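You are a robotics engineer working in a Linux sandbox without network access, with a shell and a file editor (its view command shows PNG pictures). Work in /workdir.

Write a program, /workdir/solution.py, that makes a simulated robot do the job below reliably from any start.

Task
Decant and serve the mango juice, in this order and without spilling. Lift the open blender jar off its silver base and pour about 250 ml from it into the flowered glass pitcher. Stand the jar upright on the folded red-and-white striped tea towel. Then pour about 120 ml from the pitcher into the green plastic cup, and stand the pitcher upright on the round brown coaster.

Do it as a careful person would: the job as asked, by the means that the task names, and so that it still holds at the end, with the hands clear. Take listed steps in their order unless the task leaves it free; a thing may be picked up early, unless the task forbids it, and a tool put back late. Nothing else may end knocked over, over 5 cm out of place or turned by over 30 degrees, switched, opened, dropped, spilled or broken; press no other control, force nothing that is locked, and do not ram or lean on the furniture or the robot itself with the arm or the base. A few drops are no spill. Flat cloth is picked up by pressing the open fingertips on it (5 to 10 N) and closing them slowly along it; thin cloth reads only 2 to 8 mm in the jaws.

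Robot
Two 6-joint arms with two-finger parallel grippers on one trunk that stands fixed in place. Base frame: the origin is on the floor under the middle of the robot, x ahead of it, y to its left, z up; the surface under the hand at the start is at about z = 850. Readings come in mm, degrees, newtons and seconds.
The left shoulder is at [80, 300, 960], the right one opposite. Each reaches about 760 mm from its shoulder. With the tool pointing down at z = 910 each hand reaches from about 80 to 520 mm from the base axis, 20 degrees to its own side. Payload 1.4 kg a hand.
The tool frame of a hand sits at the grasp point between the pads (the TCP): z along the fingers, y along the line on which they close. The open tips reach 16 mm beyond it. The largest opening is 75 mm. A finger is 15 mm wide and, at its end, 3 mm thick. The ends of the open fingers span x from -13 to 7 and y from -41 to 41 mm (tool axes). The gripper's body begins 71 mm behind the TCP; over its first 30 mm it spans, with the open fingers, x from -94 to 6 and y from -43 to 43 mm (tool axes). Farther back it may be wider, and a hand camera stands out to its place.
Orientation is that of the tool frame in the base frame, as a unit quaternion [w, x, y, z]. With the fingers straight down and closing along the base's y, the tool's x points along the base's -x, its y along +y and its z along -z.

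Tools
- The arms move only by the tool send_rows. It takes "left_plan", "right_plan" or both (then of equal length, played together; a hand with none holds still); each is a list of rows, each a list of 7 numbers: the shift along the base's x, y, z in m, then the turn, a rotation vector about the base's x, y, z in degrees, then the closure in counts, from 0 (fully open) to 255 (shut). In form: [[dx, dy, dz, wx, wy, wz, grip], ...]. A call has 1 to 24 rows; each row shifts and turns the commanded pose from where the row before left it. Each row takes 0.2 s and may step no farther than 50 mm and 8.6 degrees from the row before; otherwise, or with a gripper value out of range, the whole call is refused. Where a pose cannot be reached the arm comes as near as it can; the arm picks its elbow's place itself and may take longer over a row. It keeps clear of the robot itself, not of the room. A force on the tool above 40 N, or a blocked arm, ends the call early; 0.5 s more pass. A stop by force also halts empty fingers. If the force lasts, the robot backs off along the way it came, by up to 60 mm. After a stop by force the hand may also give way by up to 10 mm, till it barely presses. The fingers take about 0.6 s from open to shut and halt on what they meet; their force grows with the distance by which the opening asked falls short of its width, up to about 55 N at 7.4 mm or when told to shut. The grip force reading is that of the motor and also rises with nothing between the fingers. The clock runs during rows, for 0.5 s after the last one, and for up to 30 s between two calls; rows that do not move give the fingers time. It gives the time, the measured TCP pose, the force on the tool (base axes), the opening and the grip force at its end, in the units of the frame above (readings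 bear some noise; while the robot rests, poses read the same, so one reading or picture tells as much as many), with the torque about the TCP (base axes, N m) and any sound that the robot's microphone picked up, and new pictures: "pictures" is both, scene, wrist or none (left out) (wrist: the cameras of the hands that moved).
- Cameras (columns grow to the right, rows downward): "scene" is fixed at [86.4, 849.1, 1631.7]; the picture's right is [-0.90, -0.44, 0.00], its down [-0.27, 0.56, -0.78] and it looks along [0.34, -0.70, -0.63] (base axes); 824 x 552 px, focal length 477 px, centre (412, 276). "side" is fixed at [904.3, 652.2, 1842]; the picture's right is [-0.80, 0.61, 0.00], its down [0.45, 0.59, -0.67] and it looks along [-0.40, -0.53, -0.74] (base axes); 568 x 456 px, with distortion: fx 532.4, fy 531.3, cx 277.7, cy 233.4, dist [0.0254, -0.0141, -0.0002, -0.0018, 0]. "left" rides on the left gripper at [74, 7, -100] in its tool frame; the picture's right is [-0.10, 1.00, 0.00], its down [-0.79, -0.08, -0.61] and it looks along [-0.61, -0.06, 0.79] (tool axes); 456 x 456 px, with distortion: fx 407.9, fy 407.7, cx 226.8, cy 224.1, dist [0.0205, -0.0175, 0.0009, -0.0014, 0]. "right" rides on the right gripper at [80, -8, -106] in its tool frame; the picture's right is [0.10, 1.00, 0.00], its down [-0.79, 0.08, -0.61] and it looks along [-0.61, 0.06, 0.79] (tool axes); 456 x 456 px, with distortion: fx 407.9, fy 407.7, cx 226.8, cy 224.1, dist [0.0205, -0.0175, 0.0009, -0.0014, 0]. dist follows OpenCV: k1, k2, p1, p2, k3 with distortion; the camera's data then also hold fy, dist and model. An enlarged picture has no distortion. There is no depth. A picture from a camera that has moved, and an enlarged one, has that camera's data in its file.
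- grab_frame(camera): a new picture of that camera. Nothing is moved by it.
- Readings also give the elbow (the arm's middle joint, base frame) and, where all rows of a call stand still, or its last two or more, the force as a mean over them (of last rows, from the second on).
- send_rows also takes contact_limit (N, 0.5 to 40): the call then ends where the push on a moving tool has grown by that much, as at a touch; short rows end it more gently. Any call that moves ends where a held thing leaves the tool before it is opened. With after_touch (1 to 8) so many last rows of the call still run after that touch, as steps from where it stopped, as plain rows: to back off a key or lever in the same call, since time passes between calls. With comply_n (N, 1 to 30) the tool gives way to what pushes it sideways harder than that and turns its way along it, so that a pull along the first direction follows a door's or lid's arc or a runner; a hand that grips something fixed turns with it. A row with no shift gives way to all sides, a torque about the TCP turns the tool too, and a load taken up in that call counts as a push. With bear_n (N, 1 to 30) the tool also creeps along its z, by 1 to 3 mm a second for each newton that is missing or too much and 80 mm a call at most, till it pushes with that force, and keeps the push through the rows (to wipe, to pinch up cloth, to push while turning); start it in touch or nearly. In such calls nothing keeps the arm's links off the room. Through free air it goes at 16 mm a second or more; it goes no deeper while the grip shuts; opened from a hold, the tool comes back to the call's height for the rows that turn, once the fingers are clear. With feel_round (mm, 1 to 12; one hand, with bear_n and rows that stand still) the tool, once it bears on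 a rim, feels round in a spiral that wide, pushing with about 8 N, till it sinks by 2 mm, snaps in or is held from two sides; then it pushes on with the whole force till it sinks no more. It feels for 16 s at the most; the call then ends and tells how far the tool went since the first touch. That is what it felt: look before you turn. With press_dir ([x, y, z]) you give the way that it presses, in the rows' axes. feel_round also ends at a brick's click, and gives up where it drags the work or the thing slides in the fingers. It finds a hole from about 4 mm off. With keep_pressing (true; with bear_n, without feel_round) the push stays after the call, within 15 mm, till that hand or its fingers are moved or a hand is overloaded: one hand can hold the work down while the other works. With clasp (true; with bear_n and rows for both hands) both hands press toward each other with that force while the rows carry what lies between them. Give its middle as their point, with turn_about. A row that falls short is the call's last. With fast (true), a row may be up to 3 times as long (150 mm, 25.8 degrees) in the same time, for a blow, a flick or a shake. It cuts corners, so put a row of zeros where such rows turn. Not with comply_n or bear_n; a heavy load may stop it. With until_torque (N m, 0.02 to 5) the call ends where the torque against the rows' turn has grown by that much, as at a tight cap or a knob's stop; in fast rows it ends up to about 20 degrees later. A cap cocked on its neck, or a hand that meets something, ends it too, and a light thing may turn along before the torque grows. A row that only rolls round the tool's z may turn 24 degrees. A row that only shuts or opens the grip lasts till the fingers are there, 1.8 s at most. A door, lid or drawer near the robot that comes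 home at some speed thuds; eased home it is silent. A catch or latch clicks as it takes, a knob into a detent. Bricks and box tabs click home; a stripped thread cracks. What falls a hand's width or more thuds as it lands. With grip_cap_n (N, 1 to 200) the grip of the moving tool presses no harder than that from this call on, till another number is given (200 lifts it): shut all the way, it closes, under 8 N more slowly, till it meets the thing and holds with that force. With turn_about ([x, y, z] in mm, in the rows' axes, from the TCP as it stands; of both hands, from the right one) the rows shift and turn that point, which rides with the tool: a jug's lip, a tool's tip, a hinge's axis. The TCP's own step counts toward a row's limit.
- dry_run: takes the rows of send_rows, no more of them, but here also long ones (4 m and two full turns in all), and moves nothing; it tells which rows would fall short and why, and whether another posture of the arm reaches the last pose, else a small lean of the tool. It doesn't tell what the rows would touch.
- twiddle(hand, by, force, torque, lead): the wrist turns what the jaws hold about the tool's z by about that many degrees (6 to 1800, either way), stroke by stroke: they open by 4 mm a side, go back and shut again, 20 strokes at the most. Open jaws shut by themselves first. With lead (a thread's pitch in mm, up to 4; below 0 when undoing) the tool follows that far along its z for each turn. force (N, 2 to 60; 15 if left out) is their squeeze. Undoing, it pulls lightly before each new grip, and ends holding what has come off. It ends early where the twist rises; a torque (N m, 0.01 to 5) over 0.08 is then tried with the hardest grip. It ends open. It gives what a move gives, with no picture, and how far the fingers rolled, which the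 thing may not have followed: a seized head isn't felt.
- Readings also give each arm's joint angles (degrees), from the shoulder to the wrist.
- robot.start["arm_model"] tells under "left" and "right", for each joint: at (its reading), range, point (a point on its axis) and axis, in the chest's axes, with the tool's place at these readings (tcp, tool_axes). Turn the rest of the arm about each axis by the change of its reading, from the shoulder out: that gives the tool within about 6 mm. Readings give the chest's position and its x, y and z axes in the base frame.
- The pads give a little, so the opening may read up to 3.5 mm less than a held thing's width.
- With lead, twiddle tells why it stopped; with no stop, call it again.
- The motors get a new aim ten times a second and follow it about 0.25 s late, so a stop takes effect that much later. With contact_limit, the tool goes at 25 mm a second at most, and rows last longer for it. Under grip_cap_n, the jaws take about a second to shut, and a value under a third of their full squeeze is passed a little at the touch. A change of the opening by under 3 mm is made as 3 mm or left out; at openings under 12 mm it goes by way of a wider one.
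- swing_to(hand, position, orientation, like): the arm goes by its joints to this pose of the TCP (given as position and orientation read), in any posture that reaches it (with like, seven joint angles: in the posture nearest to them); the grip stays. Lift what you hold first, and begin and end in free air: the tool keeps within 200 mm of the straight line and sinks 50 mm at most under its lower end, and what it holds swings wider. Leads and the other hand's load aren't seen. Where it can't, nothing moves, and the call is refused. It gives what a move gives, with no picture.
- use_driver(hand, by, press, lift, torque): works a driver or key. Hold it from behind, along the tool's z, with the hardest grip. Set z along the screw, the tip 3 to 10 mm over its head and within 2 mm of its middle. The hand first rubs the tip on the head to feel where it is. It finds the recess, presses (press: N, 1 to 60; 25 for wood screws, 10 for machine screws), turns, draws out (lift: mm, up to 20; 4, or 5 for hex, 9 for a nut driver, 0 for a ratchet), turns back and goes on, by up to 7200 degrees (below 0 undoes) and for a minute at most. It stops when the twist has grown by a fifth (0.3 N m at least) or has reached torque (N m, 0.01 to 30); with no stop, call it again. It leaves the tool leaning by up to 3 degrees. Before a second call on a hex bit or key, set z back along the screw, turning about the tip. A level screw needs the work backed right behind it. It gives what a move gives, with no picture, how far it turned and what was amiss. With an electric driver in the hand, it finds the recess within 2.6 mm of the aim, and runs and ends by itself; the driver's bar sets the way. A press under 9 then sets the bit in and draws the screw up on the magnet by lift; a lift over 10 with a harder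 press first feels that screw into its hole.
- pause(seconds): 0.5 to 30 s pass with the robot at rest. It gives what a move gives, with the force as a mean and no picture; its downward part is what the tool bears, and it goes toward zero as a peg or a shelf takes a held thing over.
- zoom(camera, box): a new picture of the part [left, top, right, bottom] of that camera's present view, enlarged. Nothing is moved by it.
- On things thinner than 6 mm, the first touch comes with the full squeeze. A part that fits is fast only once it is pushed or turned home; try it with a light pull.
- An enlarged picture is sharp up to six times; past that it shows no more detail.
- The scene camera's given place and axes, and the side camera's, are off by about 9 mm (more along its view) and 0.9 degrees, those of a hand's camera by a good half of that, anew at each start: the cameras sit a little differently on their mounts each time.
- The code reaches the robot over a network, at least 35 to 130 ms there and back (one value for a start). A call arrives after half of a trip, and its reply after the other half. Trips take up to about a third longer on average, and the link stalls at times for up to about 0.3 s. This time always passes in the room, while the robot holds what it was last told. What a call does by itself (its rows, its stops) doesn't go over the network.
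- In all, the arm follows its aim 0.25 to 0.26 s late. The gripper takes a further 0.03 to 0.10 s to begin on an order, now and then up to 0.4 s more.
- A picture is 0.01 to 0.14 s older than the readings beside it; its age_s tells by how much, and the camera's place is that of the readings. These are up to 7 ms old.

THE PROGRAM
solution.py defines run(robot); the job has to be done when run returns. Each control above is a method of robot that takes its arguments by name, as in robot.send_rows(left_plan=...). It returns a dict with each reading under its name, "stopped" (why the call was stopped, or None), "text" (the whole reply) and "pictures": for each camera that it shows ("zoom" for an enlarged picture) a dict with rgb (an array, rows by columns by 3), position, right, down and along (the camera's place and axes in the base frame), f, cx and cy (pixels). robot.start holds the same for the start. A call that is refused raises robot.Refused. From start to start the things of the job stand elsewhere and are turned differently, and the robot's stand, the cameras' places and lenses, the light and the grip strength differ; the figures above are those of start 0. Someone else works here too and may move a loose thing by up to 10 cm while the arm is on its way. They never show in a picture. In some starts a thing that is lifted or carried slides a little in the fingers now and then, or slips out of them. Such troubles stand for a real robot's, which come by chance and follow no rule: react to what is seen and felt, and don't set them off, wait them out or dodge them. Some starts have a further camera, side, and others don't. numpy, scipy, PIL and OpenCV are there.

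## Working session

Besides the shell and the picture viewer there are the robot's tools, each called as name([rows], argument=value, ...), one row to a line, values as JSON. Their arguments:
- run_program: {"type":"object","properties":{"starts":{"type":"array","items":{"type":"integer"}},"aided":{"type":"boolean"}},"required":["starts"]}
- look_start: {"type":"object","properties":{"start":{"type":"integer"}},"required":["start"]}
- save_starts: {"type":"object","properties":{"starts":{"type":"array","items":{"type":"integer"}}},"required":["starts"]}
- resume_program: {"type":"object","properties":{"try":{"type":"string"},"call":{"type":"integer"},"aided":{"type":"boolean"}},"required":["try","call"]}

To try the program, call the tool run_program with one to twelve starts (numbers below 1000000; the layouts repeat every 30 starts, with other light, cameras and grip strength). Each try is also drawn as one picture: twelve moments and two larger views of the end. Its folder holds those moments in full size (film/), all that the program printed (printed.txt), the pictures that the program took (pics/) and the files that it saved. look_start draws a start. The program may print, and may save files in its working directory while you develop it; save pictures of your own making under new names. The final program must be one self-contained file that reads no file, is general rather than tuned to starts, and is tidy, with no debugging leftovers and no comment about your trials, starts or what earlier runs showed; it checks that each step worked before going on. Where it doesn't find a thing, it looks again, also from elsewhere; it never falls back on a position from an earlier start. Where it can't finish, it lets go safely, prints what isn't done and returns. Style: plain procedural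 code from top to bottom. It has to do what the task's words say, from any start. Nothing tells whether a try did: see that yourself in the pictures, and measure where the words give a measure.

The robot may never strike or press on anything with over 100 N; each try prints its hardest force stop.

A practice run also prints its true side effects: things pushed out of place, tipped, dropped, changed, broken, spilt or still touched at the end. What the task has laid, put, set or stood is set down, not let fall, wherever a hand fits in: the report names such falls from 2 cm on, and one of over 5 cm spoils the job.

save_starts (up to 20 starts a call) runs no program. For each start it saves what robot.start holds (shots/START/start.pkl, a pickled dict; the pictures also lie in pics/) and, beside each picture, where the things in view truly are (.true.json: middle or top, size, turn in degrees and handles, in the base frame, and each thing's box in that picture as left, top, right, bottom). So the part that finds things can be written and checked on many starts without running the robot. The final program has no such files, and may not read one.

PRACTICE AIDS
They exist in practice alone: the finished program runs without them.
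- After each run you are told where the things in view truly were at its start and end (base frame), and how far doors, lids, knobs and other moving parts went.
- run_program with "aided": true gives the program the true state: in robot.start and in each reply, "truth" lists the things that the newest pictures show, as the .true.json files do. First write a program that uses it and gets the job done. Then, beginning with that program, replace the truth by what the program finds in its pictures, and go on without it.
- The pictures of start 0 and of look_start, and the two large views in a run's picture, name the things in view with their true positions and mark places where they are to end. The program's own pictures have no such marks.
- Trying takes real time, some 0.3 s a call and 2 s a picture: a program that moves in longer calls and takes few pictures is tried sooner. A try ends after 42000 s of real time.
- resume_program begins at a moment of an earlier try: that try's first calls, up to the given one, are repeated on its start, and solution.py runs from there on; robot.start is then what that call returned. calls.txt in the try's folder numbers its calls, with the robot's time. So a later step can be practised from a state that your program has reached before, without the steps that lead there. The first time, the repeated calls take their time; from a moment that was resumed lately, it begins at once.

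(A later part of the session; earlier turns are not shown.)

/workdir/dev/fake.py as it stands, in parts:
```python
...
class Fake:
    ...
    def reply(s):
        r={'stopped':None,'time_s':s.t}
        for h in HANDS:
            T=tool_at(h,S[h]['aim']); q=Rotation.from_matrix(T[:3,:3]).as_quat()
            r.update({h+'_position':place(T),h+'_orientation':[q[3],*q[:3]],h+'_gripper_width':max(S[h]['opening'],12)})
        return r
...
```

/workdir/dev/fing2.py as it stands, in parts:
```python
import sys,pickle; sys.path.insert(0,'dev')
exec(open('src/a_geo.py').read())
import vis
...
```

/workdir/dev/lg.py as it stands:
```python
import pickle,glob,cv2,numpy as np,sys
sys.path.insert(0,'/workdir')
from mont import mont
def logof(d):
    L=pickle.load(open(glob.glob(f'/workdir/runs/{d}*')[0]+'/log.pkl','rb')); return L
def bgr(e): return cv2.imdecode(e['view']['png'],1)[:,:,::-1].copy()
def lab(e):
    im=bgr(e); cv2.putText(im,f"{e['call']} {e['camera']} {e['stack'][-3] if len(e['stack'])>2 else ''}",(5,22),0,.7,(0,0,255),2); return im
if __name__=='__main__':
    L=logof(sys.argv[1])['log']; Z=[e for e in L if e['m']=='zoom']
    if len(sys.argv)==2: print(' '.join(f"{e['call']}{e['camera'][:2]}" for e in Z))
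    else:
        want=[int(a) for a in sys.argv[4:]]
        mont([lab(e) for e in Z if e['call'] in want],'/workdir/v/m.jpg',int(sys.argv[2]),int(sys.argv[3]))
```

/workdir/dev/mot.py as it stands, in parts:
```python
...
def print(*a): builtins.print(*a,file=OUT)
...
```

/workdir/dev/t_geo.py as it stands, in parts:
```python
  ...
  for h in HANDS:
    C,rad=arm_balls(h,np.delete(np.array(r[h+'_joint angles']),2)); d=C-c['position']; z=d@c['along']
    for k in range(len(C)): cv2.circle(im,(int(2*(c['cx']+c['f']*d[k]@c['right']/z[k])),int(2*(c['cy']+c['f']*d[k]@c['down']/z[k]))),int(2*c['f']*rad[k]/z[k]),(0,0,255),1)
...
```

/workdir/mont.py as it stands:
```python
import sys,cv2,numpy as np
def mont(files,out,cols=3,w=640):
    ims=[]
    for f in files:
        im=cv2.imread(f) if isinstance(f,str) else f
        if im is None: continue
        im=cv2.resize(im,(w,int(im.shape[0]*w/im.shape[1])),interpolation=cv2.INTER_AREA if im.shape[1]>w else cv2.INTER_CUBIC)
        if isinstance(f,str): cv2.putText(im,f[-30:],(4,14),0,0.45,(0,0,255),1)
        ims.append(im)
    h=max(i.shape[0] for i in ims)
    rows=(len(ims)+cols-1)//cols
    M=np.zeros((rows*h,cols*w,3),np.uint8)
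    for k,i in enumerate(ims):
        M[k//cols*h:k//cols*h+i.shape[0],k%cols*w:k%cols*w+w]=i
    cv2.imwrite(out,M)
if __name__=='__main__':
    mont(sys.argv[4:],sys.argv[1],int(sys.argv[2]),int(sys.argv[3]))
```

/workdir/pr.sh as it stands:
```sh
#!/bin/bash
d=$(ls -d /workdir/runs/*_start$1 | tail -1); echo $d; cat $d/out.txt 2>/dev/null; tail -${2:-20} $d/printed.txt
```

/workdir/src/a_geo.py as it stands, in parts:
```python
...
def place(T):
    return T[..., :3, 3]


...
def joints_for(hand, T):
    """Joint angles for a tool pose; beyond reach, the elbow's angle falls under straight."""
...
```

run_program(starts=[1,2,5,8,10,13,16,18,22,23,27,29], aided=true)

```text
start 1: the program ran to its end; ended at 364 s after 273 calls; force stops 0; side effects: none; picture: runs/012_start1/film.png
truly, at the start (base frame, mm): blender jar middle [777.0, -130.0, 1116.0], turned 123.0 degrees; flowered glass pitcher middle [452.0, -306.0, 958.0], turned 5.0 degrees; folded tea towel middle [441.0, 144.0, 858.0], turned 33.0 degrees; plastic cup middle [487.0, -512.0, 900.0], turned 11.0 degrees; coaster middle [420.0, -113.0, 853.0], turned -64.0 degrees; spoon middle [390.0, 450.0, 859.0], turned -90.0 degrees; blender speed dial middle [695.0, -150.0, 936.0], turned to 0.0 degrees (shut 0.0, open 120.0); blender base middle [790.0, -150.0, 931.0], turned -90.0 degrees; drinking glass middle [635.0, -480.0, 912.0], turned -90.0 degrees; steel bowl middle [710.0, 460.0, 882.0], turned -90.0 degrees; mango piece middle [695.0, 487.0, 866.0], turned -153.0 degrees; mango middle [718.0, 98.0, 883.0], turned -28.0 degrees; mango middle [750.0, 177.0, 884.0], turned -20.0 degrees; mango piece middle [736.0, 476.0, 868.0], turned 119.0 degrees; mango middle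 [790.0, 251.0, 884.0], turned -32.0 degrees; green tray middle [781.0, 164.0, 864.0], turned -115.0 degrees
truly, at the end (base frame, mm): blender jar middle [435.0, 168.0, 983.0], turned 119.0 degrees; flowered glass pitcher middle [422.0, -127.0, 964.0], turned -106.0 degrees; folded tea towel middle [443.0, 145.0, 858.0], turned 32.0 degrees; plastic cup middle [487.0, -512.0, 900.0], turned 11.0 degrees; coaster middle [420.0, -113.0, 853.0], turned -64.0 degrees; spoon middle [390.0, 450.0, 859.0], turned -90.0 degrees
truly, parts that move: blender speed dial turns from 0 (shut) to 120 (open) degrees: 0 at the start, 0 to 0 on the way, 0 at the end; left counter cupboard door turns from 0 (shut) to 108 (open) degrees: 0 at the start, 0 to 0 on the way, 0 at the end; pulse button slides from 0 (shut) to 3 (open) mm: -0 at the start, -0 to -0 on the way, -0 at the end; blender rotor turns from 0 (shut) to 360 (open) degrees: -1.3 at the start, -1.3 to -1.3 on the way, -1.3 at the end; drive coupling turns from 0 (shut) to 360 (open) degrees: -0 at the start, -0 to -0 on the way, -0 at the end; top counter drawer slides from 0 (shut) to 475 (open) mm: 0 at the start, 0 to 0 on the way, 0 at the end

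start 2: the program ran to its end; ended at 340 s after 255 calls; force stops 0; side effects: none; picture: runs/012_start2/film.png
truly, at the start (base frame, mm): blender jar middle [777.0, 170.0, 1116.0], turned 123.0 degrees; flowered glass pitcher middle [624.0, -30.0, 958.0], turned 171.0 degrees; folded tea towel middle [476.0, 364.0, 858.0], turned 11.0 degrees; plastic cup middle [432.0, -190.0, 900.0], turned 91.0 degrees; coaster middle [502.0, 160.0, 853.0], turned -6.0 degrees; drinking glass middle [625.0, -300.0, 912.0], turned -70.0 degrees; drinking glass middle [635.0, -180.0, 912.0], turned -90.0 degrees; drinking glass middle [640.0, -420.0, 912.0], turned -50.0 degrees; pulse button middle [703.0, 170.0, 902.0], slid to -0.0 (shut 0.0, open 3.0); blender speed dial middle [695.0, 150.0, 936.0], turned to 0.0 degrees (shut 0.0, open 120.0); mango middle [718.0, 398.0, 883.0], turned -28.0 degrees; drinking glass middle [650.0, -550.0, 912.0], turned -30.0 degrees; mango middle [750.0, 477.0, 884.0], turned -20.0 degrees; right counter cupboard door middle [364.0, -393.0, 485.0], turned to 0.0 degrees (shut 0.0, open 108.0); green tray middle [781.0, 464.0, 864.0], turned -115.0 degrees; blender base middle [790.0, 150.0, 931.0], turned -90.0 degrees
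truly, at the end (base frame, mm): blender jar middle [479.0, 385.0, 983.0], turned 82.0 degrees; flowered glass pitcher middle [491.0, 177.0, 964.0], turned 128.0 degrees; folded tea towel middle [477.0, 364.0, 858.0], turned 11.0 degrees; plastic cup middle [432.0, -190.0, 900.0], turned 91.0 degrees; coaster middle [502.0, 160.0, 853.0], turned -5.0 degrees
truly, parts that move: pulse button slides from 0 (shut) to 3 (open) mm: -0 at the start, -0 to -0 on the way, -0 at the end; blender speed dial turns from 0 (shut) to 120 (open) degrees: 0 at the start, 0 to 0 on the way, 0 at the end; right counter cupboard door turns from 0 (shut) to 108 (open) degrees: 0 at the start, 0 to 0 on the way, 0 at the end; top counter drawer slides from 0 (shut) to 475 (open) mm: 0 at the start, 0 to 0 on the way, 0 at the end; blender rotor turns from 0 (shut) to 360 (open) degrees: -1.3 at the start, -1.4 to -1.3 on the way, -1.4 at the end; drive coupling turns from 0 (shut) to 360 (open) degrees: 0 at the start, 0 to 0 on the way, 0 at the end; safety pin slides from 0 (shut) to 5 (open) mm: -0 at the start, -0 to -0 on the way, -0 at the end

start 5: the program ran to its end; ended at 324 s after 244 calls; force stops 0; side effects: none; picture: runs/012_start5/film.png
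truly, at the start (base frame, mm): blender jar middle [777.0, 170.0, 1116.0], turned 123.0 degrees; flowered glass pitcher middle [498.0, -63.0, 958.0], turned 3.0 degrees; folded tea towel middle [456.0, 451.0, 858.0], turned 132.0 degrees; plastic cup middle [441.0, -214.0, 900.0], turned -169.0 degrees; coaster middle [512.0, 163.0, 853.0], turned -77.0 degrees; drinking glass middle [625.0, -300.0, 912.0], turned -70.0 degrees; pulse button middle [703.0, 170.0, 902.0], slid to -0.0 (shut 0.0, open 3.0); mango middle [718.0, 398.0, 883.0], turned -28.0 degrees; blender speed dial middle [695.0, 150.0, 936.0], turned to 0.0 degrees (shut 0.0, open 120.0); drinking glass middle [635.0, -180.0, 912.0], turned -90.0 degrees; drinking glass middle [640.0, -420.0, 912.0], turned -50.0 degrees; mango middle [750.0, 477.0, 884.0], turned -20.0 degrees; top counter drawer middle [563.0, 640.0, 735.0], slid to 0.0 (shut 0.0, open 475.0); right counter cupboard door middle [364.0, -393.0, 485.0], turned to 0.0 degrees (shut 0.0, open 108.0); spoon middle [390.0, 750.0, 859.0], turned -90.0 degrees; green tray middle [781.0, 464.0, 864.0], turned -115.0 degrees
truly, at the end (base frame, mm): blender jar middle [454.0, 471.0, 983.0], turned 111.0 degrees; flowered glass pitcher middle [519.0, 176.0, 964.0], turned 75.0 degrees; folded tea towel middle [458.0, 450.0, 858.0], turned 132.0 degrees; plastic cup middle [441.0, -214.0, 900.0], turned -169.0 degrees; coaster middle [512.0, 164.0, 853.0], turned -76.0 degrees
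truly, parts that move: pulse button slides from 0 (shut) to 3 (open) mm: -0 at the start, -0 to -0 on the way, -0 at the end; blender speed dial turns from 0 (shut) to 120 (open) degrees: 0 at the start, 0 to 0 on the way, 0 at the end; top counter drawer slides from 0 (shut) to 475 (open) mm: 0 at the start, 0 to 0 on the way, 0 at the end; right counter cupboard door turns from 0 (shut) to 108 (open) degrees: 0 at the start, 0 to 0 on the way, 0 at the end; blender rotor turns from 0 (shut) to 360 (open) degrees: -1.3 at the start, -1.3 to -1.3 on the way, -1.3 at the end; drive coupling turns from 0 (shut) to 360 (open) degrees: -0 at the start, -0 to -0 on the way, -0 at the end; safety pin slides from 0 (shut) to 5 (open) mm: -0 at the start, -0 to -0 on the way, -0 at the end; second counter drawer slides from 0 (shut) to 475 (open) mm: 0 at the start, 0 to 0 on the way, 0 at the end

start 8: the program ran to its end; ended at 360 s after 275 calls; force stops 0; side effects: none; picture: runs/012_start8/film.png
truly, at the start (base frame, mm): blender jar middle [727.0, 20.0, 1116.0], turned 123.0 degrees; flowered glass pitcher middle [532.0, -117.0, 958.0], turned 98.0 degrees; folded tea towel middle [407.0, 300.0, 858.0], turned 77.0 degrees; plastic cup middle [454.0, -363.0, 900.0], turned 118.0 degrees; coaster middle [366.0, -72.0, 853.0], turned 138.0 degrees; spoon middle [340.0, 600.0, 859.0], turned -90.0 degrees; drinking glass middle [585.0, -330.0, 912.0], turned -90.0 degrees; drinking glass middle [575.0, -450.0, 912.0], turned -70.0 degrees; top counter drawer middle [513.0, 490.0, 735.0], slid to 0.0 (shut 0.0, open 475.0); mango middle [668.0, 248.0, 883.0], turned -28.0 degrees; drinking glass middle [590.0, -570.0, 912.0], turned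 -50.0 degrees; mango middle [700.0, 327.0, 884.0], turned -20.0 degrees; second counter drawer middle [513.0, 490.0, 602.0], slid to 0.0 (shut 0.0, open 475.0); green tray middle [731.0, 314.0, 864.0], turned -115.0 degrees; mango piece middle [636.0, 599.0, 867.0], turned -60.0 degrees; mango middle [740.0, 401.0, 884.0], turned -32.0 degrees
truly, at the end (base frame, mm): blender jar middle [390.0, 313.0, 983.0], turned 141.0 degrees; flowered glass pitcher middle [365.0, -58.0, 964.0], turned 97.0 degrees; folded tea towel middle [407.0, 300.0, 858.0], turned 77.0 degrees; plastic cup middle [454.0, -363.0, 900.0], turned 118.0 degrees; coaster middle [366.0, -72.0, 853.0], turned 137.0 degrees; spoon middle [340.0, 600.0, 859.0], turned -90.0 degrees; drinking glass middle [575.0, -450.0, 912.0], turned -70.0 degrees
truly, parts that move: top counter drawer slides from 0 (shut) to 475 (open) mm: 0 at the start, 0 to 0 on the way, 0 at the end; second counter drawer slides from 0 (shut) to 475 (open) mm: 0 at the start, 0 to 0 on the way, 0 at the end; blender speed dial turns from 0 (shut) to 120 (open) degrees: 0 at the start, 0 to 0 on the way, 0 at the end; pulse button slides from 0 (shut) to 3 (open) mm: -0 at the start, -0 to -0 on the way, -0 at the end; drive coupling turns from 0 (shut) to 360 (open) degrees: -0 at the start, -0 to -0 on the way, -0 at the end; safety pin slides from 0 (shut) to 5 (open) mm: -0 at the start, -0 to -0 on the way, -0 at the end; blender rotor turns from 0 (shut) to 360 (open) degrees: -1.3 at the start, -1.3 to -1.3 on the way, -1.3 at the end

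start 10: the program ran to its end; ended at 309 s after 241 calls; force stops 0; side effects: none; picture: runs/012_start10/film.png
truly, at the start (base frame, mm): blender jar middle [777.0, 170.0, 1116.0], turned 123.0 degrees; flowered glass pitcher middle [454.0, 23.0, 958.0], turned 14.0 degrees; folded tea towel middle [439.0, 430.0, 858.0], turned 69.0 degrees; plastic cup middle [416.0, -183.0, 900.0], turned -129.0 degrees; coaster middle [470.0, 181.0, 853.0], turned -103.0 degrees; drinking glass middle [625.0, -300.0, 912.0], turned -70.0 degrees; drinking glass middle [635.0, -180.0, 912.0], turned -90.0 degrees; drinking glass middle [640.0, -420.0, 912.0], turned -50.0 degrees; pulse button middle [703.0, 170.0, 902.0], slid to -0.0 (shut 0.0, open 3.0); blender speed dial middle [695.0, 150.0, 936.0], turned to 0.0 degrees (shut 0.0, open 120.0); mango middle [718.0, 398.0, 883.0], turned -28.0 degrees; drinking glass middle [650.0, -550.0, 912.0], turned -30.0 degrees; mango middle [750.0, 477.0, 884.0], turned -20.0 degrees; top counter drawer middle [563.0, 640.0, 735.0], slid to 0.0 (shut 0.0, open 475.0); right counter cupboard door middle [364.0, -393.0, 485.0], turned to 0.0 degrees (shut 0.0, open 108.0); green tray middle [781.0, 464.0, 864.0], turned -115.0 degrees
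truly, at the end (base frame, mm): blender jar middle [441.0, 451.0, 983.0], turned 109.0 degrees; flowered glass pitcher middle [471.0, 198.0, 964.0], turned 98.0 degrees; folded tea towel middle [443.0, 430.0, 858.0], turned 69.0 degrees; plastic cup middle [416.0, -183.0, 900.0], turned -129.0 degrees; coaster middle [470.0, 181.0, 853.0], turned -103.0 degrees
truly, parts that move: pulse button slides from 0 (shut) to 3 (open) mm: -0 at the start, -0 to -0 on the way, -0 at the end; blender speed dial turns from 0 (shut) to 120 (open) degrees: 0 at the start, 0 to 0 on the way, 0 at the end; top counter drawer slides from 0 (shut) to 475 (open) mm: 0 at the start, 0 to 0 on the way, 0 at the end; right counter cupboard door turns from 0 (shut) to 108 (open) degrees: 0 at the start, 0 to 0 on the way, 0 at the end; blender rotor turns from 0 (shut) to 360 (open) degrees: -1.3 at the start, -1.3 to -1.3 on the way, -1.3 at the end; safety pin slides from 0 (shut) to 5 (open) mm: -0 at the start, -0 to -0 on the way, -0 at the end; drive coupling turns from 0 (shut) to 360 (open) degrees: -0 at the start, -0 to -0 on the way, -0 at the end

start 13: the program ran to its end; ended at 370 s after 294 calls; force stops 0; side effects: none; picture: runs/012_start13/film.png
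truly, at the start (base frame, mm): blender jar middle [777.0, 120.0, 1116.0], turned 123.0 degrees; flowered glass pitcher middle [619.0, -86.0, 958.0], turned 2.0 degrees; folded tea towel middle [462.0, 382.0, 858.0], turned -109.0 degrees; plastic cup middle [394.0, -128.0, 900.0], turned -125.0 degrees; coaster middle [381.0, 76.0, 853.0], turned 83.0 degrees; drinking glass middle [625.0, -350.0, 912.0], turned -70.0 degrees; drinking glass middle [635.0, -230.0, 912.0], turned -90.0 degrees; drinking glass middle [640.0, -470.0, 912.0], turned -50.0 degrees; mango middle [718.0, 348.0, 883.0], turned -28.0 degrees; blender speed dial middle [695.0, 100.0, 936.0], turned to 0.0 degrees (shut 0.0, open 120.0); top counter drawer middle [563.0, 590.0, 735.0], slid to 0.0 (shut 0.0, open 475.0); spoon middle [390.0, 700.0, 859.0], turned -90.0 degrees; mango middle [750.0, 427.0, 884.0], turned -20.0 degrees; drinking glass middle [650.0, -600.0, 912.0], turned -30.0 degrees; green tray middle [781.0, 414.0, 864.0], turned -115.0 degrees; right counter cupboard door middle [364.0, -443.0, 485.0], turned to 0.0 degrees (shut 0.0, open 108.0)
truly, at the end (base frame, mm): blender jar middle [462.0, 401.0, 983.0], turned 91.0 degrees; flowered glass pitcher middle [397.0, 84.0, 964.0], turned 52.0 degrees; folded tea towel middle [467.0, 379.0, 858.0], turned -107.0 degrees; plastic cup middle [394.0, -128.0, 900.0], turned -125.0 degrees; coaster middle [381.0, 77.0, 853.0], turned 83.0 degrees; spoon middle [390.0, 700.0, 859.0], turned -90.0 degrees
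truly, parts that move: blender speed dial turns from 0 (shut) to 120 (open) degrees: 0 at the start, 0 to 0 on the way, 0 at the end; top counter drawer slides from 0 (shut) to 475 (open) mm: 0 at the start, 0 to 0 on the way, 0 at the end; right counter cupboard door turns from 0 (shut) to 108 (open) degrees: 0 at the start, 0 to 0 on the way, 0 at the end; pulse button slides from 0 (shut) to 3 (open) mm: -0 at the start, -0 to -0 on the way, -0 at the end; drive coupling turns from 0 (shut) to 360 (open) degrees: 0 at the start, 0 to 0 on the way, 0 at the end; safety pin slides from 0 (shut) to 5 (open) mm: -0 at the start, -0 to -0 on the way, -0 at the end; blender rotor turns from 0 (shut) to 360 (open) degrees: -1.3 at the start, -1.5 to -1.3 on the way, -1.5 at the end; second counter drawer slides from 0 (shut) to 475 (open) mm: 0 at the start, 0 to 0 on the way, 0 at the end

start 16: the program ran to its end; ended at 266 s after 205 calls; force stops 0; side effects: pitcher is still touched; picture: runs/012_start16/film.png
truly, at the start (base frame, mm): blender jar middle [777.0, 270.0, 1116.0], turned 123.0 degrees; flowered glass pitcher middle [561.0, 213.0, 958.0], turned -82.0 degrees; folded tea towel middle [449.0, 468.0, 858.0], turned 140.0 degrees; plastic cup middle [481.0, -9.0, 900.0], turned -177.0 degrees; coaster middle [400.0, 196.0, 853.0], turned 175.0 degrees; drinking glass middle [640.0, -320.0, 912.0], turned -50.0 degrees; drinking glass middle [625.0, -200.0, 912.0], turned -70.0 degrees; drinking glass middle [650.0, -450.0, 912.0], turned -30.0 degrees; drinking glass middle [635.0, -80.0, 912.0], turned -90.0 degrees; blender speed dial middle [695.0, 250.0, 936.0], turned to 0.0 degrees (shut 0.0, open 120.0); pulse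 button middle [703.0, 270.0, 902.0], slid to -0.0 (shut 0.0, open 3.0); right counter cupboard door middle [364.0, -293.0, 485.0], turned to 0.0 degrees (shut 0.0, open 108.0); left counter cupboard door middle [364.0, 193.0, 485.0], turned to 0.0 degrees (shut 0.0, open 108.0)
truly, at the end (base frame, mm): blender jar middle [443.0, 492.0, 983.0], turned 120.0 degrees; flowered glass pitcher middle [568.0, 156.0, 962.0], turned -83.0 degrees; folded tea towel middle [452.0, 470.0, 858.0], turned 139.0 degrees; plastic cup middle [481.0, -9.0, 900.0], turned -177.0 degrees; coaster middle [400.0, 196.0, 853.0], turned 175.0 degrees; drinking glass middle [635.0, -80.0, 912.0], turned -90.0 degrees; blender speed dial middle [695.0, 250.0, 936.0], turned to 0.0 degrees (shut 0.0, open 120.0); pulse button middle [703.0, 270.0, 902.0], slid to -0.0 (shut 0.0, open 3.0); drive coupling middle [790.0, 250.0, 993.0], turned to 0.0 degrees (shut 0.0, open 360.0); blender base middle [789.0, 250.0, 931.0], turned -90.0 degrees; drinking glass middle [625.0, -200.0, 912.0], turned -70.0 degrees; drinking glass middle [640.0, -320.0, 912.0], turned -50.0 degrees; mango middle [718.0, 498.0, 883.0], turned -28.0 degrees
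truly, parts that move: blender speed dial turns from 0 (shut) to 120 (open) degrees: 0 at the start, 0 to 0 on the way, 0 at the end; pulse button slides from 0 (shut) to 3 (open) mm: -0 at the start, -0 to -0 on the way, -0 at the end; right counter cupboard door turns from 0 (shut) to 108 (open) degrees: 0 at the start, 0 to 0 on the way, 0 at the end; left counter cupboard door turns from 0 (shut) to 108 (open) degrees: 0 at the start, 0 to 0 on the way, 0 at the end; blender rotor turns from 0 (shut) to 360 (open) degrees: -1.3 at the start, -1.3 to -1.3 on the way, -1.3 at the end; drive coupling turns from 0 (shut) to 360 (open) degrees: 0 at the start, 0 to 0 on the way, 0 at the end; top counter drawer slides from 0 (shut) to 475 (open) mm: 0 at the start, 0 to 0 on the way, 0 at the end
Stopped: the right arm was stopped: stopped in row 8 (right hand): the arm was blocked; the commanded pose is now the measured one. Not done: pour from the pitcher into the cup; stand the pitcher on the coaster.

start 18: the program ran to its end; ended at 351 s after 273 calls; force stops 0; side effects: none; picture: runs/012_start18/film.png
truly, at the start (base frame, mm): blender jar middle [777.0, 120.0, 1116.0], turned 123.0 degrees; flowered glass pitcher middle [589.0, 16.0, 958.0], turned -95.0 degrees; folded tea towel middle [479.0, 293.0, 858.0], turned -158.0 degrees; plastic cup middle [436.0, -104.0, 900.0], turned 144.0 degrees; coaster middle [394.0, 33.0, 853.0], turned -14.0 degrees; drinking glass middle [625.0, -350.0, 912.0], turned -70.0 degrees; drinking glass middle [635.0, -230.0, 912.0], turned -90.0 degrees; drinking glass middle [640.0, -470.0, 912.0], turned -50.0 degrees; spoon middle [390.0, 700.0, 859.0], turned -90.0 degrees; drinking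 glass middle [650.0, -600.0, 912.0], turned -30.0 degrees; top counter drawer middle [563.0, 590.0, 735.0], slid to 0.0 (shut 0.0, open 475.0); mango middle [718.0, 348.0, 883.0], turned -28.0 degrees; pulse button middle [703.0, 120.0, 902.0], slid to -0.0 (shut 0.0, open 3.0); blender speed dial middle [695.0, 100.0, 936.0], turned to 0.0 degrees (shut 0.0, open 120.0)
truly, at the end (base frame, mm): blender jar middle [484.0, 310.0, 983.0], turned 67.0 degrees; flowered glass pitcher middle [393.0, 22.0, 964.0], turned -96.0 degrees; folded tea towel middle [481.0, 291.0, 858.0], turned -158.0 degrees; plastic cup middle [436.0, -104.0, 900.0], turned 144.0 degrees; coaster middle [394.0, 33.0, 853.0], turned -14.0 degrees
truly, parts that move: top counter drawer slides from 0 (shut) to 475 (open) mm: 0 at the start, 0 to 0 on the way, 0 at the end; pulse button slides from 0 (shut) to 3 (open) mm: -0 at the start, -0 to -0 on the way, -0 at the end; blender speed dial turns from 0 (shut) to 120 (open) degrees: 0 at the start, 0 to 0 on the way, 0 at the end; drive coupling turns from 0 (shut) to 360 (open) degrees: 0 at the start, 0 to 0 on the way, 0 at the end; safety pin slides from 0 (shut) to 5 (open) mm: -0 at the start, -0 to -0 on the way, -0 at the end; blender rotor turns from 0 (shut) to 360 (open) degrees: -1.3 at the start, -1.3 to -1.3 on the way, -1.3 at the end

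start 22: the program ran to its end; ended at 314 s after 235 calls; force stops 0; side effects: none; picture: runs/012_start22/film.png
truly, at the start (base frame, mm): blender jar middle [727.0, -80.0, 1116.0], turned 123.0 degrees; flowered glass pitcher middle [522.0, -220.0, 958.0], turned 102.0 degrees; folded tea towel middle [363.0, 166.0, 858.0], turned -153.0 degrees; plastic cup middle [441.0, -371.0, 900.0], turned -179.0 degrees; coaster middle [351.0, -151.0, 853.0], turned -105.0 degrees; spoon middle [340.0, 500.0, 859.0], turned -90.0 degrees; drinking glass middle [585.0, -430.0, 912.0], turned -90.0 degrees; mango piece middle [636.0, 499.0, 867.0], turned -60.0 degrees; mango middle [668.0, 148.0, 883.0], turned -28.0 degrees; mango middle [700.0, 227.0, 884.0], turned -20.0 degrees; mango piece middle [674.0, 481.0, 867.0], turned 30.0 degrees; steel bowl middle [660.0, 510.0, 882.0], turned -90.0 degrees; mango piece middle [645.0, 537.0, 866.0], turned -153.0 degrees; green tray middle [731.0, 214.0, 864.0], turned -115.0 degrees; mango middle [740.0, 301.0, 884.0], turned -32.0 degrees; mango piece middle [686.0, 526.0, 868.0], turned 119.0 degrees
truly, at the end (base frame, mm): blender jar middle [358.0, 188.0, 983.0], turned 119.0 degrees; flowered glass pitcher middle [352.0, -137.0, 964.0], turned 98.0 degrees; folded tea towel middle [365.0, 167.0, 858.0], turned -153.0 degrees; plastic cup middle [441.0, -371.0, 900.0], turned -179.0 degrees; coaster middle [351.0, -150.0, 853.0], turned -104.0 degrees; spoon middle [340.0, 500.0, 859.0], turned -90.0 degrees
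truly, parts that move: blender speed dial turns from 0 (shut) to 120 (open) degrees: 0 at the start, 0 to 0 on the way, 0 at the end; left counter cupboard door turns from 0 (shut) to 108 (open) degrees: 0 at the start, 0 to 0 on the way, 0 at the end; pulse button slides from 0 (shut) to 3 (open) mm: -0 at the start, -0 to -0 on the way, -0 at the end; blender rotor turns from 0 (shut) to 360 (open) degrees: -1.3 at the start, -1.3 to -1.3 on the way, -1.3 at the end; drive coupling turns from 0 (shut) to 360 (open) degrees: -0 at the start, -0 to -0 on the way, -0 at the end; safety pin slides from 0 (shut) to 5 (open) mm: -0 at the start, -0 to -0 on the way, -0 at the end

start 23: the program ran to its end; ended at 347 s after 276 calls; force stops 0; side effects: none; picture: runs/012_start23/film.png
truly, at the start (base frame, mm): blender jar middle [727.0, 20.0, 1116.0], turned 123.0 degrees; flowered glass pitcher middle [561.0, -181.0, 958.0], turned 1.0 degrees; folded tea towel middle [369.0, 249.0, 858.0], turned -19.0 degrees; plastic cup middle [371.0, -235.0, 900.0], turned -170.0 degrees; coaster middle [364.0, -79.0, 853.0], turned 163.0 degrees; drinking glass middle [575.0, -450.0, 912.0], turned -70.0 degrees; drinking glass middle [585.0, -330.0, 912.0], turned -90.0 degrees; drinking glass middle [590.0, -570.0, 912.0], turned -50.0 degrees; top counter drawer middle [513.0, 490.0, 735.0], slid to 0.0 (shut 0.0, open 475.0); spoon middle [340.0, 600.0, 859.0], turned -90.0 degrees; mango middle [668.0, 248.0, 883.0], turned -28.0 degrees; mango middle [700.0, 327.0, 884.0], turned -20.0 degrees; green tray middle [731.0, 314.0, 864.0], turned -115.0 degrees; mango middle [740.0, 401.0, 884.0], turned -32.0 degrees; mango piece middle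 [636.0, 599.0, 867.0], turned -60.0 degrees; blender speed dial middle [645.0, 0.0, 936.0], turned to 0.0 degrees (shut 0.0, open 120.0)
truly, at the end (base frame, mm): blender jar middle [359.0, 271.0, 983.0], turned 120.0 degrees; flowered glass pitcher middle [378.0, -68.0, 964.0], turned 54.0 degrees; folded tea towel middle [370.0, 249.0, 858.0], turned -19.0 degrees; plastic cup middle [371.0, -235.0, 900.0], turned -170.0 degrees; coaster middle [364.0, -79.0, 853.0], turned 163.0 degrees; spoon middle [340.0, 600.0, 859.0], turned -90.0 degrees; drinking glass middle [575.0, -450.0, 912.0], turned -70.0 degrees
truly, parts that move: top counter drawer slides from 0 (shut) to 475 (open) mm: 0 at the start, 0 to 0 on the way, 0 at the end; blender speed dial turns from 0 (shut) to 120 (open) degrees: 0 at the start, 0 to 0 on the way, 0 at the end; pulse button slides from 0 (shut) to 3 (open) mm: -0 at the start, -0 to -0 on the way, -0 at the end; blender rotor turns from 0 (shut) to 360 (open) degrees: -1.3 at the start, -1.3 to -1.3 on the way, -1.3 at the end; drive coupling turns from 0 (shut) to 360 (open) degrees: 0 at the start, 0 to 0 on the way, 0 at the end; safety pin slides from 0 (shut) to 5 (open) mm: -0 at the start, -0 to -0 on the way, -0 at the end

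start 27: the program ran to its end; ended at 70 s after 52 calls; force stops 0; side effects: blender jar is still touched; picture: runs/012_start27/film.png
truly, at the start (base frame, mm): blender jar middle [777.0, 270.0, 1116.0], turned 123.0 degrees; flowered glass pitcher middle [591.0, 60.0, 958.0], turned -173.0 degrees; folded tea towel middle [413.0, 502.0, 858.0], turned -84.0 degrees; plastic cup middle [412.0, -114.0, 900.0], turned -84.0 degrees; coaster middle [386.0, 259.0, 853.0], turned -42.0 degrees; drinking glass middle [640.0, -320.0, 912.0], turned -50.0 degrees; drinking glass middle [625.0, -200.0, 912.0], turned -70.0 degrees; drinking glass middle [650.0, -450.0, 912.0], turned -30.0 degrees; blender speed dial middle [695.0, 250.0, 936.0], turned to 0.0 degrees (shut 0.0, open 120.0); pulse button middle [703.0, 270.0, 902.0], slid to -0.0 (shut 0.0, open 3.0); drinking glass middle [635.0, -80.0, 912.0], turned -90.0 degrees; mango middle [718.0, 498.0, 883.0], turned -28.0 degrees; blender base middle [790.0, 250.0, 931.0], turned -90.0 degrees; right counter cupboard door middle [364.0, -293.0, 485.0], turned to 0.0 degrees (shut 0.0, open 108.0); left counter cupboard door middle [364.0, 193.0, 485.0], turned to 0.0 degrees (shut 0.0, open 108.0); mango middle [750.0, 577.0, 884.0], turned -20.0 degrees
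truly, at the end (base frame, mm): blender jar middle [778.0, 269.0, 1116.0], turned 121.0 degrees; flowered glass pitcher middle [591.0, 60.0, 958.0], turned -173.0 degrees; folded tea towel middle [413.0, 502.0, 858.0], turned -84.0 degrees; plastic cup middle [412.0, -114.0, 900.0], turned -84.0 degrees; coaster middle [386.0, 259.0, 853.0], turned -42.0 degrees; blender speed dial middle [695.0, 250.0, 936.0], turned to 0.0 degrees (shut 0.0, open 120.0); blender base middle [789.0, 250.0, 931.0], turned -90.0 degrees; pulse button middle [703.0, 270.0, 902.0], slid to -0.0 (shut 0.0, open 3.0); mango middle [718.0, 498.0, 883.0], turned -28.0 degrees; mango middle [750.0, 577.0, 884.0], turned -20.0 degrees; green tray middle [781.0, 564.0, 864.0], turned -115.0 degrees; mango middle [790.0, 651.0, 884.0], turned -32.0 degrees
truly, parts that move: blender speed dial turns from 0 (shut) to 120 (open) degrees: 0 at the start, 0 to 0 on the way, 0 at the end; pulse button slides from 0 (shut) to 3 (open) mm: -0 at the start, -0 to -0 on the way, -0 at the end; right counter cupboard door turns from 0 (shut) to 108 (open) degrees: 0 at the start, 0 to 0 on the way, 0 at the end; left counter cupboard door turns from 0 (shut) to 108 (open) degrees: 0 at the start, 0 to 0 on the way, 0 at the end; blender rotor turns from 0 (shut) to 360 (open) degrees: -1.3 at the start, -1.3 to -1.3 on the way, -1.3 at the end
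Stopped: the left arm was stopped: stopped in row 9 (left hand): the arm was blocked; the commanded pose is now the measured one. Not done: pour from the jar into the pitcher; stand the jar on the towel; pour from the pitcher into the cup; stand the pitcher on the coaster.

start 29: the program ran to its end; ended at 402 s after 291 calls; force stops 0; side effects: none; picture: runs/012_start29/film.png
truly, at the start (base frame, mm): blender jar middle [777.0, -230.0, 1116.0], turned 123.0 degrees; flowered glass pitcher middle [570.0, -379.0, 958.0], turned -174.0 degrees; folded tea towel middle [414.0, -54.0, 858.0], turned -163.0 degrees; plastic cup middle [394.0, -607.0, 900.0], turned -61.0 degrees; coaster middle [383.0, -276.0, 853.0], turned 59.0 degrees; spoon middle [390.0, 350.0, 859.0], turned -90.0 degrees; mango piece middle [686.0, 349.0, 867.0], turned -60.0 degrees; blender speed dial middle [695.0, -250.0, 936.0], turned to 0.0 degrees (shut 0.0, open 120.0); mango piece middle [695.0, 387.0, 866.0], turned -153.0 degrees; steel bowl middle [710.0, 360.0, 882.0], turned -90.0 degrees; mango piece middle [724.0, 331.0, 867.0], turned 30.0 degrees; mango piece middle [736.0, 376.0, 868.0], turned 119.0 degrees; drinking glass middle [635.0, -580.0, 912.0], turned -90.0 degrees; blender base middle [790.0, -250.0, 931.0], turned -90.0 degrees; mango middle [750.0, 77.0, 884.0], turned -20.0 degrees; mango middle [790.0, 151.0, 884.0], turned -32.0 degrees
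truly, at the end (base frame, mm): blender jar middle [406.0, -32.0, 983.0], turned 119.0 degrees; flowered glass pitcher middle [386.0, -292.0, 964.0], turned -74.0 degrees; folded tea towel middle [416.0, -53.0, 858.0], turned -163.0 degrees; plastic cup middle [394.0, -607.0, 900.0], turned -61.0 degrees; coaster middle [383.0, -276.0, 853.0], turned 59.0 degrees; spoon middle [390.0, 350.0, 859.0], turned -90.0 degrees
truly, parts that move: blender speed dial turns from 0 (shut) to 120 (open) degrees: 0 at the start, 0 to 0 on the way, 0 at the end; pulse button slides from 0 (shut) to 3 (open) mm: -0 at the start, -0 to -0 on the way, -0 at the end; blender rotor turns from 0 (shut) to 360 (open) degrees: -1.3 at the start, -1.3 to -1.3 on the way, -1.3 at the end; drive coupling turns from 0 (shut) to 360 (open) degrees: -0 at the start, -0 to -0 on the way, -0 at the end; safety pin slides from 0 (shut) to 5 (open) mm: -0 at the start, -0 to -0 on the way, -0 at the end
```

```bash
cd /workdir; for s in 1 2 5 8 10 13 16 18 22 23 27 29; do echo -n "$s: "; tail -1 runs/012_start$s/out.txt; done; ./pr.sh 16 0 | tail -5;  ./pr.sh 27 0 | tail -6; python - <<'E'
import sys; sys.path.insert(0,'dev')
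from lg import *
from collections import defaultdict
for r in('012_start5','012_start29'):
    L=logof(r)['log']; a=defaultdict(lambda:[0,0,0]); t=0
    for e in L:
        st=[s for s in e['stack'] if s in('survey','pick_up','pour','stand')]; k=(st[0] if st else '',e['m'],e.get('camera','')[:2].replace('le','w').replace('ri','w'))
        a[k][0]+=1; a[k][1]+=e['real']; a[k][2]+=e['reply'].get('time_s',t)-t; t=e['reply'].get('time_s',t)
    print(r,[(k,v[0],round(v[1]),round(v[2])) for k,v in a.items() if v[1]>40])
np.set_printoptions(suppress=True,precision=1,linewidth=200)
exec(open('src/a_geo.py').read())
for r,h in(('012_start16','right'),('012_start27','left')):
    L=logof(r)['log']
    for e in [e for e in L if e['m']!='zoom'][-4:]:
        A=e['arms'][h]; R=e['reply']; print(e['call'],e['stack'][-4:],'aim',A['aim'],'cmd',joints_for(h,A['command']),'is',np.array(R[h+'_joint angles']),R[h+'_force'],R[h+'_position'],place(A['command']))
E
```

```text
1: [273 t364] cpu 14 real 9569 pics 126
2: [255 t340] cpu 13 real 9719 pics 117
5: [244 t324] cpu 13 real 9379 pics 117
8: [275 t360] cpu 14 real 8933 pics 126
10: [241 t309] cpu 13 real 9407 pics 117
13: [294 t370] cpu 14 real 9031 pics 127
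16: [205 t266] cpu 10 real 6758 pics 84
18: [273 t351] cpu 14 real 9257 pics 126
22: [235 t314] cpu 13 real 9669 pics 113
23: [276 t347] cpu 14 real 9528 pics 126
27: [52 t70] cpu 2 real 89 pics 25
29: [291 t402] cpu 14 real 9607 pics 126
[179 t232] > move_to_look right 35 340
[184 t240] > reach_grasp right pitcher
[202 t261] > grip_and_lift right pitcher 150.0
[204 t263]    see right pitcher [ 0. -3.  3. -3. -0. -1.] tilt 3.2
[205 t266] cpu 10 real 6758 pics 84
[28 t42] > inspect jar left
[28 t42] > move_to_look left 20 340
[32 t46] > reach_grasp left jar
[49 t65] > grip_and_lift left jar 22.0
[51 t67]    see left jar [ 2.  2.  3.  4.  1. -1.] tilt 3.9
[52 t70] cpu 2 real 89 pics 25
012_start5 [(('pick_up', 'send_rows', ''), 35, 101, 70), (('pour', 'send_rows', ''), 32, 5027, 90), (('pour', 'zoom', 'si'), 8, 50, 0), (('pour', 'zoom', 'w'), 38, 216, 0), (('pour', 'pause', ''), 16, 3630, 33), (('stand', 'send_rows', ''), 32, 195, 84)]
012_start29 [(('pick_up', 'send_rows', ''), 63, 176, 116), (('pour', 'send_rows', ''), 38, 4990, 111), (('pour', 'zoom', 'sc'), 8, 66, 0), (('pour', 'zoom', 'si'), 8, 75, 0), (('pour', 'zoom', 'w'), 38, 414, 0), (('pour', 'pause', ''), 16, 3529, 34), (('stand', 'send_rows', ''), 38, 218, 102)]
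200 ['reach_grasp', 'settle', 'follow', 'send'] aim [ 44.7  45.6  85.  -40.6 126.7  -0. ] cmd [ 44.6  46.6  84.1 -40.3 126.7  -0.1] is [ 44.7  45.7   0.   84.8 -40.6 126.5  -0.1] [-4.5, -4.5, 0.3] [586.3, 81.0, 987.6] [588.3  81.1 981.9]
202 ['reach_grasp', 'slide', 'follow', 'send'] aim [ 44.7  45.6  85.  -40.6 126.7   0. ] cmd [ 44.6  46.6  84.1 -40.3 126.7  -0.1] is [ 44.7  45.7   0.   84.8 -40.6 126.5  -0.1] [-4.0, -3.8, 0.9] [586.3, 80.9, 987.7] [588.3  81.1 981.9]
203 ['grip_and_lift', 'set_jaws', 'follow', 'send'] aim [ 44.7  45.6  85.  -40.6 126.7   0. ] cmd [ 44.6  46.6  84.1 -40.3 126.7  -0.1] is [ 45.1  45.7   0.   84.4 -41.6 125.3   1.9] [-4.7, -3.2, 0.7] [583.6, 91.3, 994.2] [588.3  81.1 981.9]
205 ['grip_and_lift', 'slide', 'follow', 'send'] aim [ 45.1  45.4  84.2 -41.1 125.3   1.9] cmd [ 45.1  39.3  79.7 -56.  125.3   6.8] is [ 45.   45.2   0.   84.2 -40.1 125.2   3.1] [-0.4, -2.1, -1.6] [583.4, 90.4, 994.6] [ 576.6   88.8 1155.9]
47 ['reach_grasp', 'settle', 'follow', 'send'] aim [  4.9  47.6  53.  -10.6 127.9   2.3] cmd [  4.7  48.7  52.  -10.  127.8   2.5] is [  4.9  47.8   0.   52.7 -10.6 127.9   2.2] [-13.9, 1.3, -3.2] [740.2, 343.3, 1108.1] [ 742.4  345.  1101.5]
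49 ['reach_grasp', 'slide', 'follow', 'send'] aim [  4.9  47.6  53.  -10.6 127.9   2.3] cmd [  4.7  48.7  52.  -10.  127.8   2.5] is [  4.8  47.8   0.   52.7 -10.6 127.9   2.2] [-8.9, 0.0, -1.5] [740.2, 343.4, 1108.3] [ 742.4  345.  1101.5]
50 ['grip_and_lift', 'set_jaws', 'follow', 'send'] aim [  4.9  47.6  53.  -10.6 127.9   2.3] cmd [  4.7  48.7  52.  -10.  127.8   2.5] is [  4.9  48.    0.   51.9 -12.9 127.    6.3] [-4.5, -0.1, -1.0] [745.3, 338.3, 1121.1] [ 742.4  345.  1101.5]
52 ['grip_and_lift', 'slide', 'follow', 'send'] aim [  4.9  48.   51.3 -12.2 126.9   6.3] cmd [  4.9  43.4  46.8 -26.5 126.9  12.1] is [  4.9  47.9   0.   50.8 -13.8 126.6   8.8] [-2.7, 0.4, -1.7] [747.2, 335.6, 1134.9] [ 721.8  336.7 1266.4]
```

```bash
cd /workdir && python - <<'E'
import sys; sys.path.insert(0,'dev')
from lg import *
exec(open('src/a_geo.py').read())
for r in('012_start5','012_start16'):
    L=logof(r)['log']; t=0; out=[]; tl=0
    for e in L:
        dt=e['reply'].get('time_s',t)-t; t+=dt
        if e['m']=='zoom':
            s=e['S']; n=[k for k in('jar','pitcher') if k in s['parent']]; tl=s.get('tilt',0)
        if 'pour' in e['stack'] and (e['m']!='zoom'): out.append(f"{e['m'][0]}{dt:.1f}:{e['real']:.0f}")
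        elif 'pour' in e['stack']: out.append(f"[{tl:.0f}|{e['real']:.0f}]")
    print(r,' '.join(out))
    print([ (e['call'],round(e['real'])) for e in L if 'pour' not in e['stack'] and e['real']>12])
E
grep -n "blocked" runs/012_start27/calls.txt runs/012_start16/calls.txt; tail -3 runs/012_start27/calls.txt; nproc; uptime
```

```text
012_start5 s4.0:5 s4.8:7 [0|1] [0|2] [0|1] [0|1] s5.3:7 [53|1] [53|2] [53|1] s2.2:63 [65|6] [65|14] [65|13] s3.4:415 p2.6:420 [75|11] s1.8:306 p1.6:192 [68|4] [68|3] s3.0:356 p2.5:503 [77|13] s1.9:331 p1.6:187 [70|9] [70|16] s2.8:356 p2.5:499 [79|16] s1.9:346 p1.5:130 [72|3] [72|2] s2.9:256 p2.5:506 [81|14] s1.9:361 p1.5:161 [74|7] [74|17] [74|9] [74|11] [74|11] s3.9:251 s3.3:47 [0|2] [0|2] s3.3:8 s5.0:12 [0|2] [0|2] [0|1] [0|1] s3.7:9 s3.4:9 s0.9:3 s1.0:2 s1.0:3 [66|2] [66|2] [66|2] s2.3:54 [78|8] [78|14] [78|14] s2.9:264 p2.6:230 [87|10] s1.8:160 p1.6:51 [80|2] [80|2] s2.7:204 p2.6:66 [88|2] s1.8:135 p1.6:100 [81|2] [81|2] s2.8:213 p2.5:81 [89|2] s1.9:142 p1.5:75 [82|2] [82|2] s2.8:213 p2.6:286 [90|7] s1.8:201 p1.6:144 [83|4] [83|4] [83|4] [83|3] [83|3] s4.2:242 s3.8:45 [0|2] [0|3]
[(110, 13), (215, 27)]
012_start16 s3.9:8 s5.0:10 [0|2] [0|2] [0|1] [0|1] s3.7:7 s3.2:7 s1.1:3 [53|2] [53|2] [53|1] s2.4:88 [65|16] [65|28] [65|30] s3.4:424 p2.6:461 [75|26] s1.9:349 p1.6:190 [68|17] [68|20] s3.2:411 p2.6:531 [77|26] s2.0:362 p1.6:103 [70|3] [70|3] s2.9:291 p2.6:533 [79|26] s1.9:351 p1.6:186 [72|14] [72|30] s3.0:351 p2.7:585 [81|29] s1.9:386 p1.6:129 [74|2] [74|3] [74|3] [74|3] [74|2] s4.4:217 s3.6:14 [0|3] [0|2]
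[(149, 14), (151, 13), (152, 13), (180, 13)]
50 67.2 s send_rows
51 67.2 s zoom
52 70.1 s send_rows
2
 11:22:19 up 12:28,  0 users,  load average: 0.00, 0.00, 0.00
```

```bash
cd /workdir && python - <<'E'
import sys; sys.path.insert(0,'dev')
from lg import *
ims=[]
for r in('012_start5','012_start8'):
    L=logof(r)['log']; Z=[e for e in L if e['m']=='zoom' and e['camera'] in('left','right') and 'pick_up' in e['stack']]
    print([(e['call'],e['stack'][-3][:5]) for e in Z])
    if r.endswith('5'): Z=[Z[i] for i in(0,1,4,6,7,8,11,13)]
    else: Z=[Z[i] for i in(0,3,5,-7,-6,-3,-1,-8)]
    ims+=[lab(e) for e in Z]
mont(ims,'v/m.jpg',4,400)
E
```

```text
[(33, 'inspe'), (39, 'reach'), (44, 'reach'), (50, 'reach'), (52, 'reach'), (55, 'grip_'), (58, 'grip_'), (142, 'inspe'), (145, 'reach'), (147, 'reach'), (152, 'reach'), (154, 'reach'), (157, 'grip_'), (161, 'grip_')]
[(31, 'reach'), (33, 'reach'), (39, 'reach'), (43, 'reach'), (46, 'grip_'), (49, 'grip_'), (58, 'inspe'), (62, 'inspe'), (66, 'reach'), (68, 'reach'), (72, 'reach'), (75, 'reach'), (78, 'grip_'), (81, 'grip_'), (164, 'inspe'), (169, 'reach'), (171, 'reach'), (176, 'reach'), (181, 'reach'), (184, 'grip_'), (188, 'grip_')]
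```

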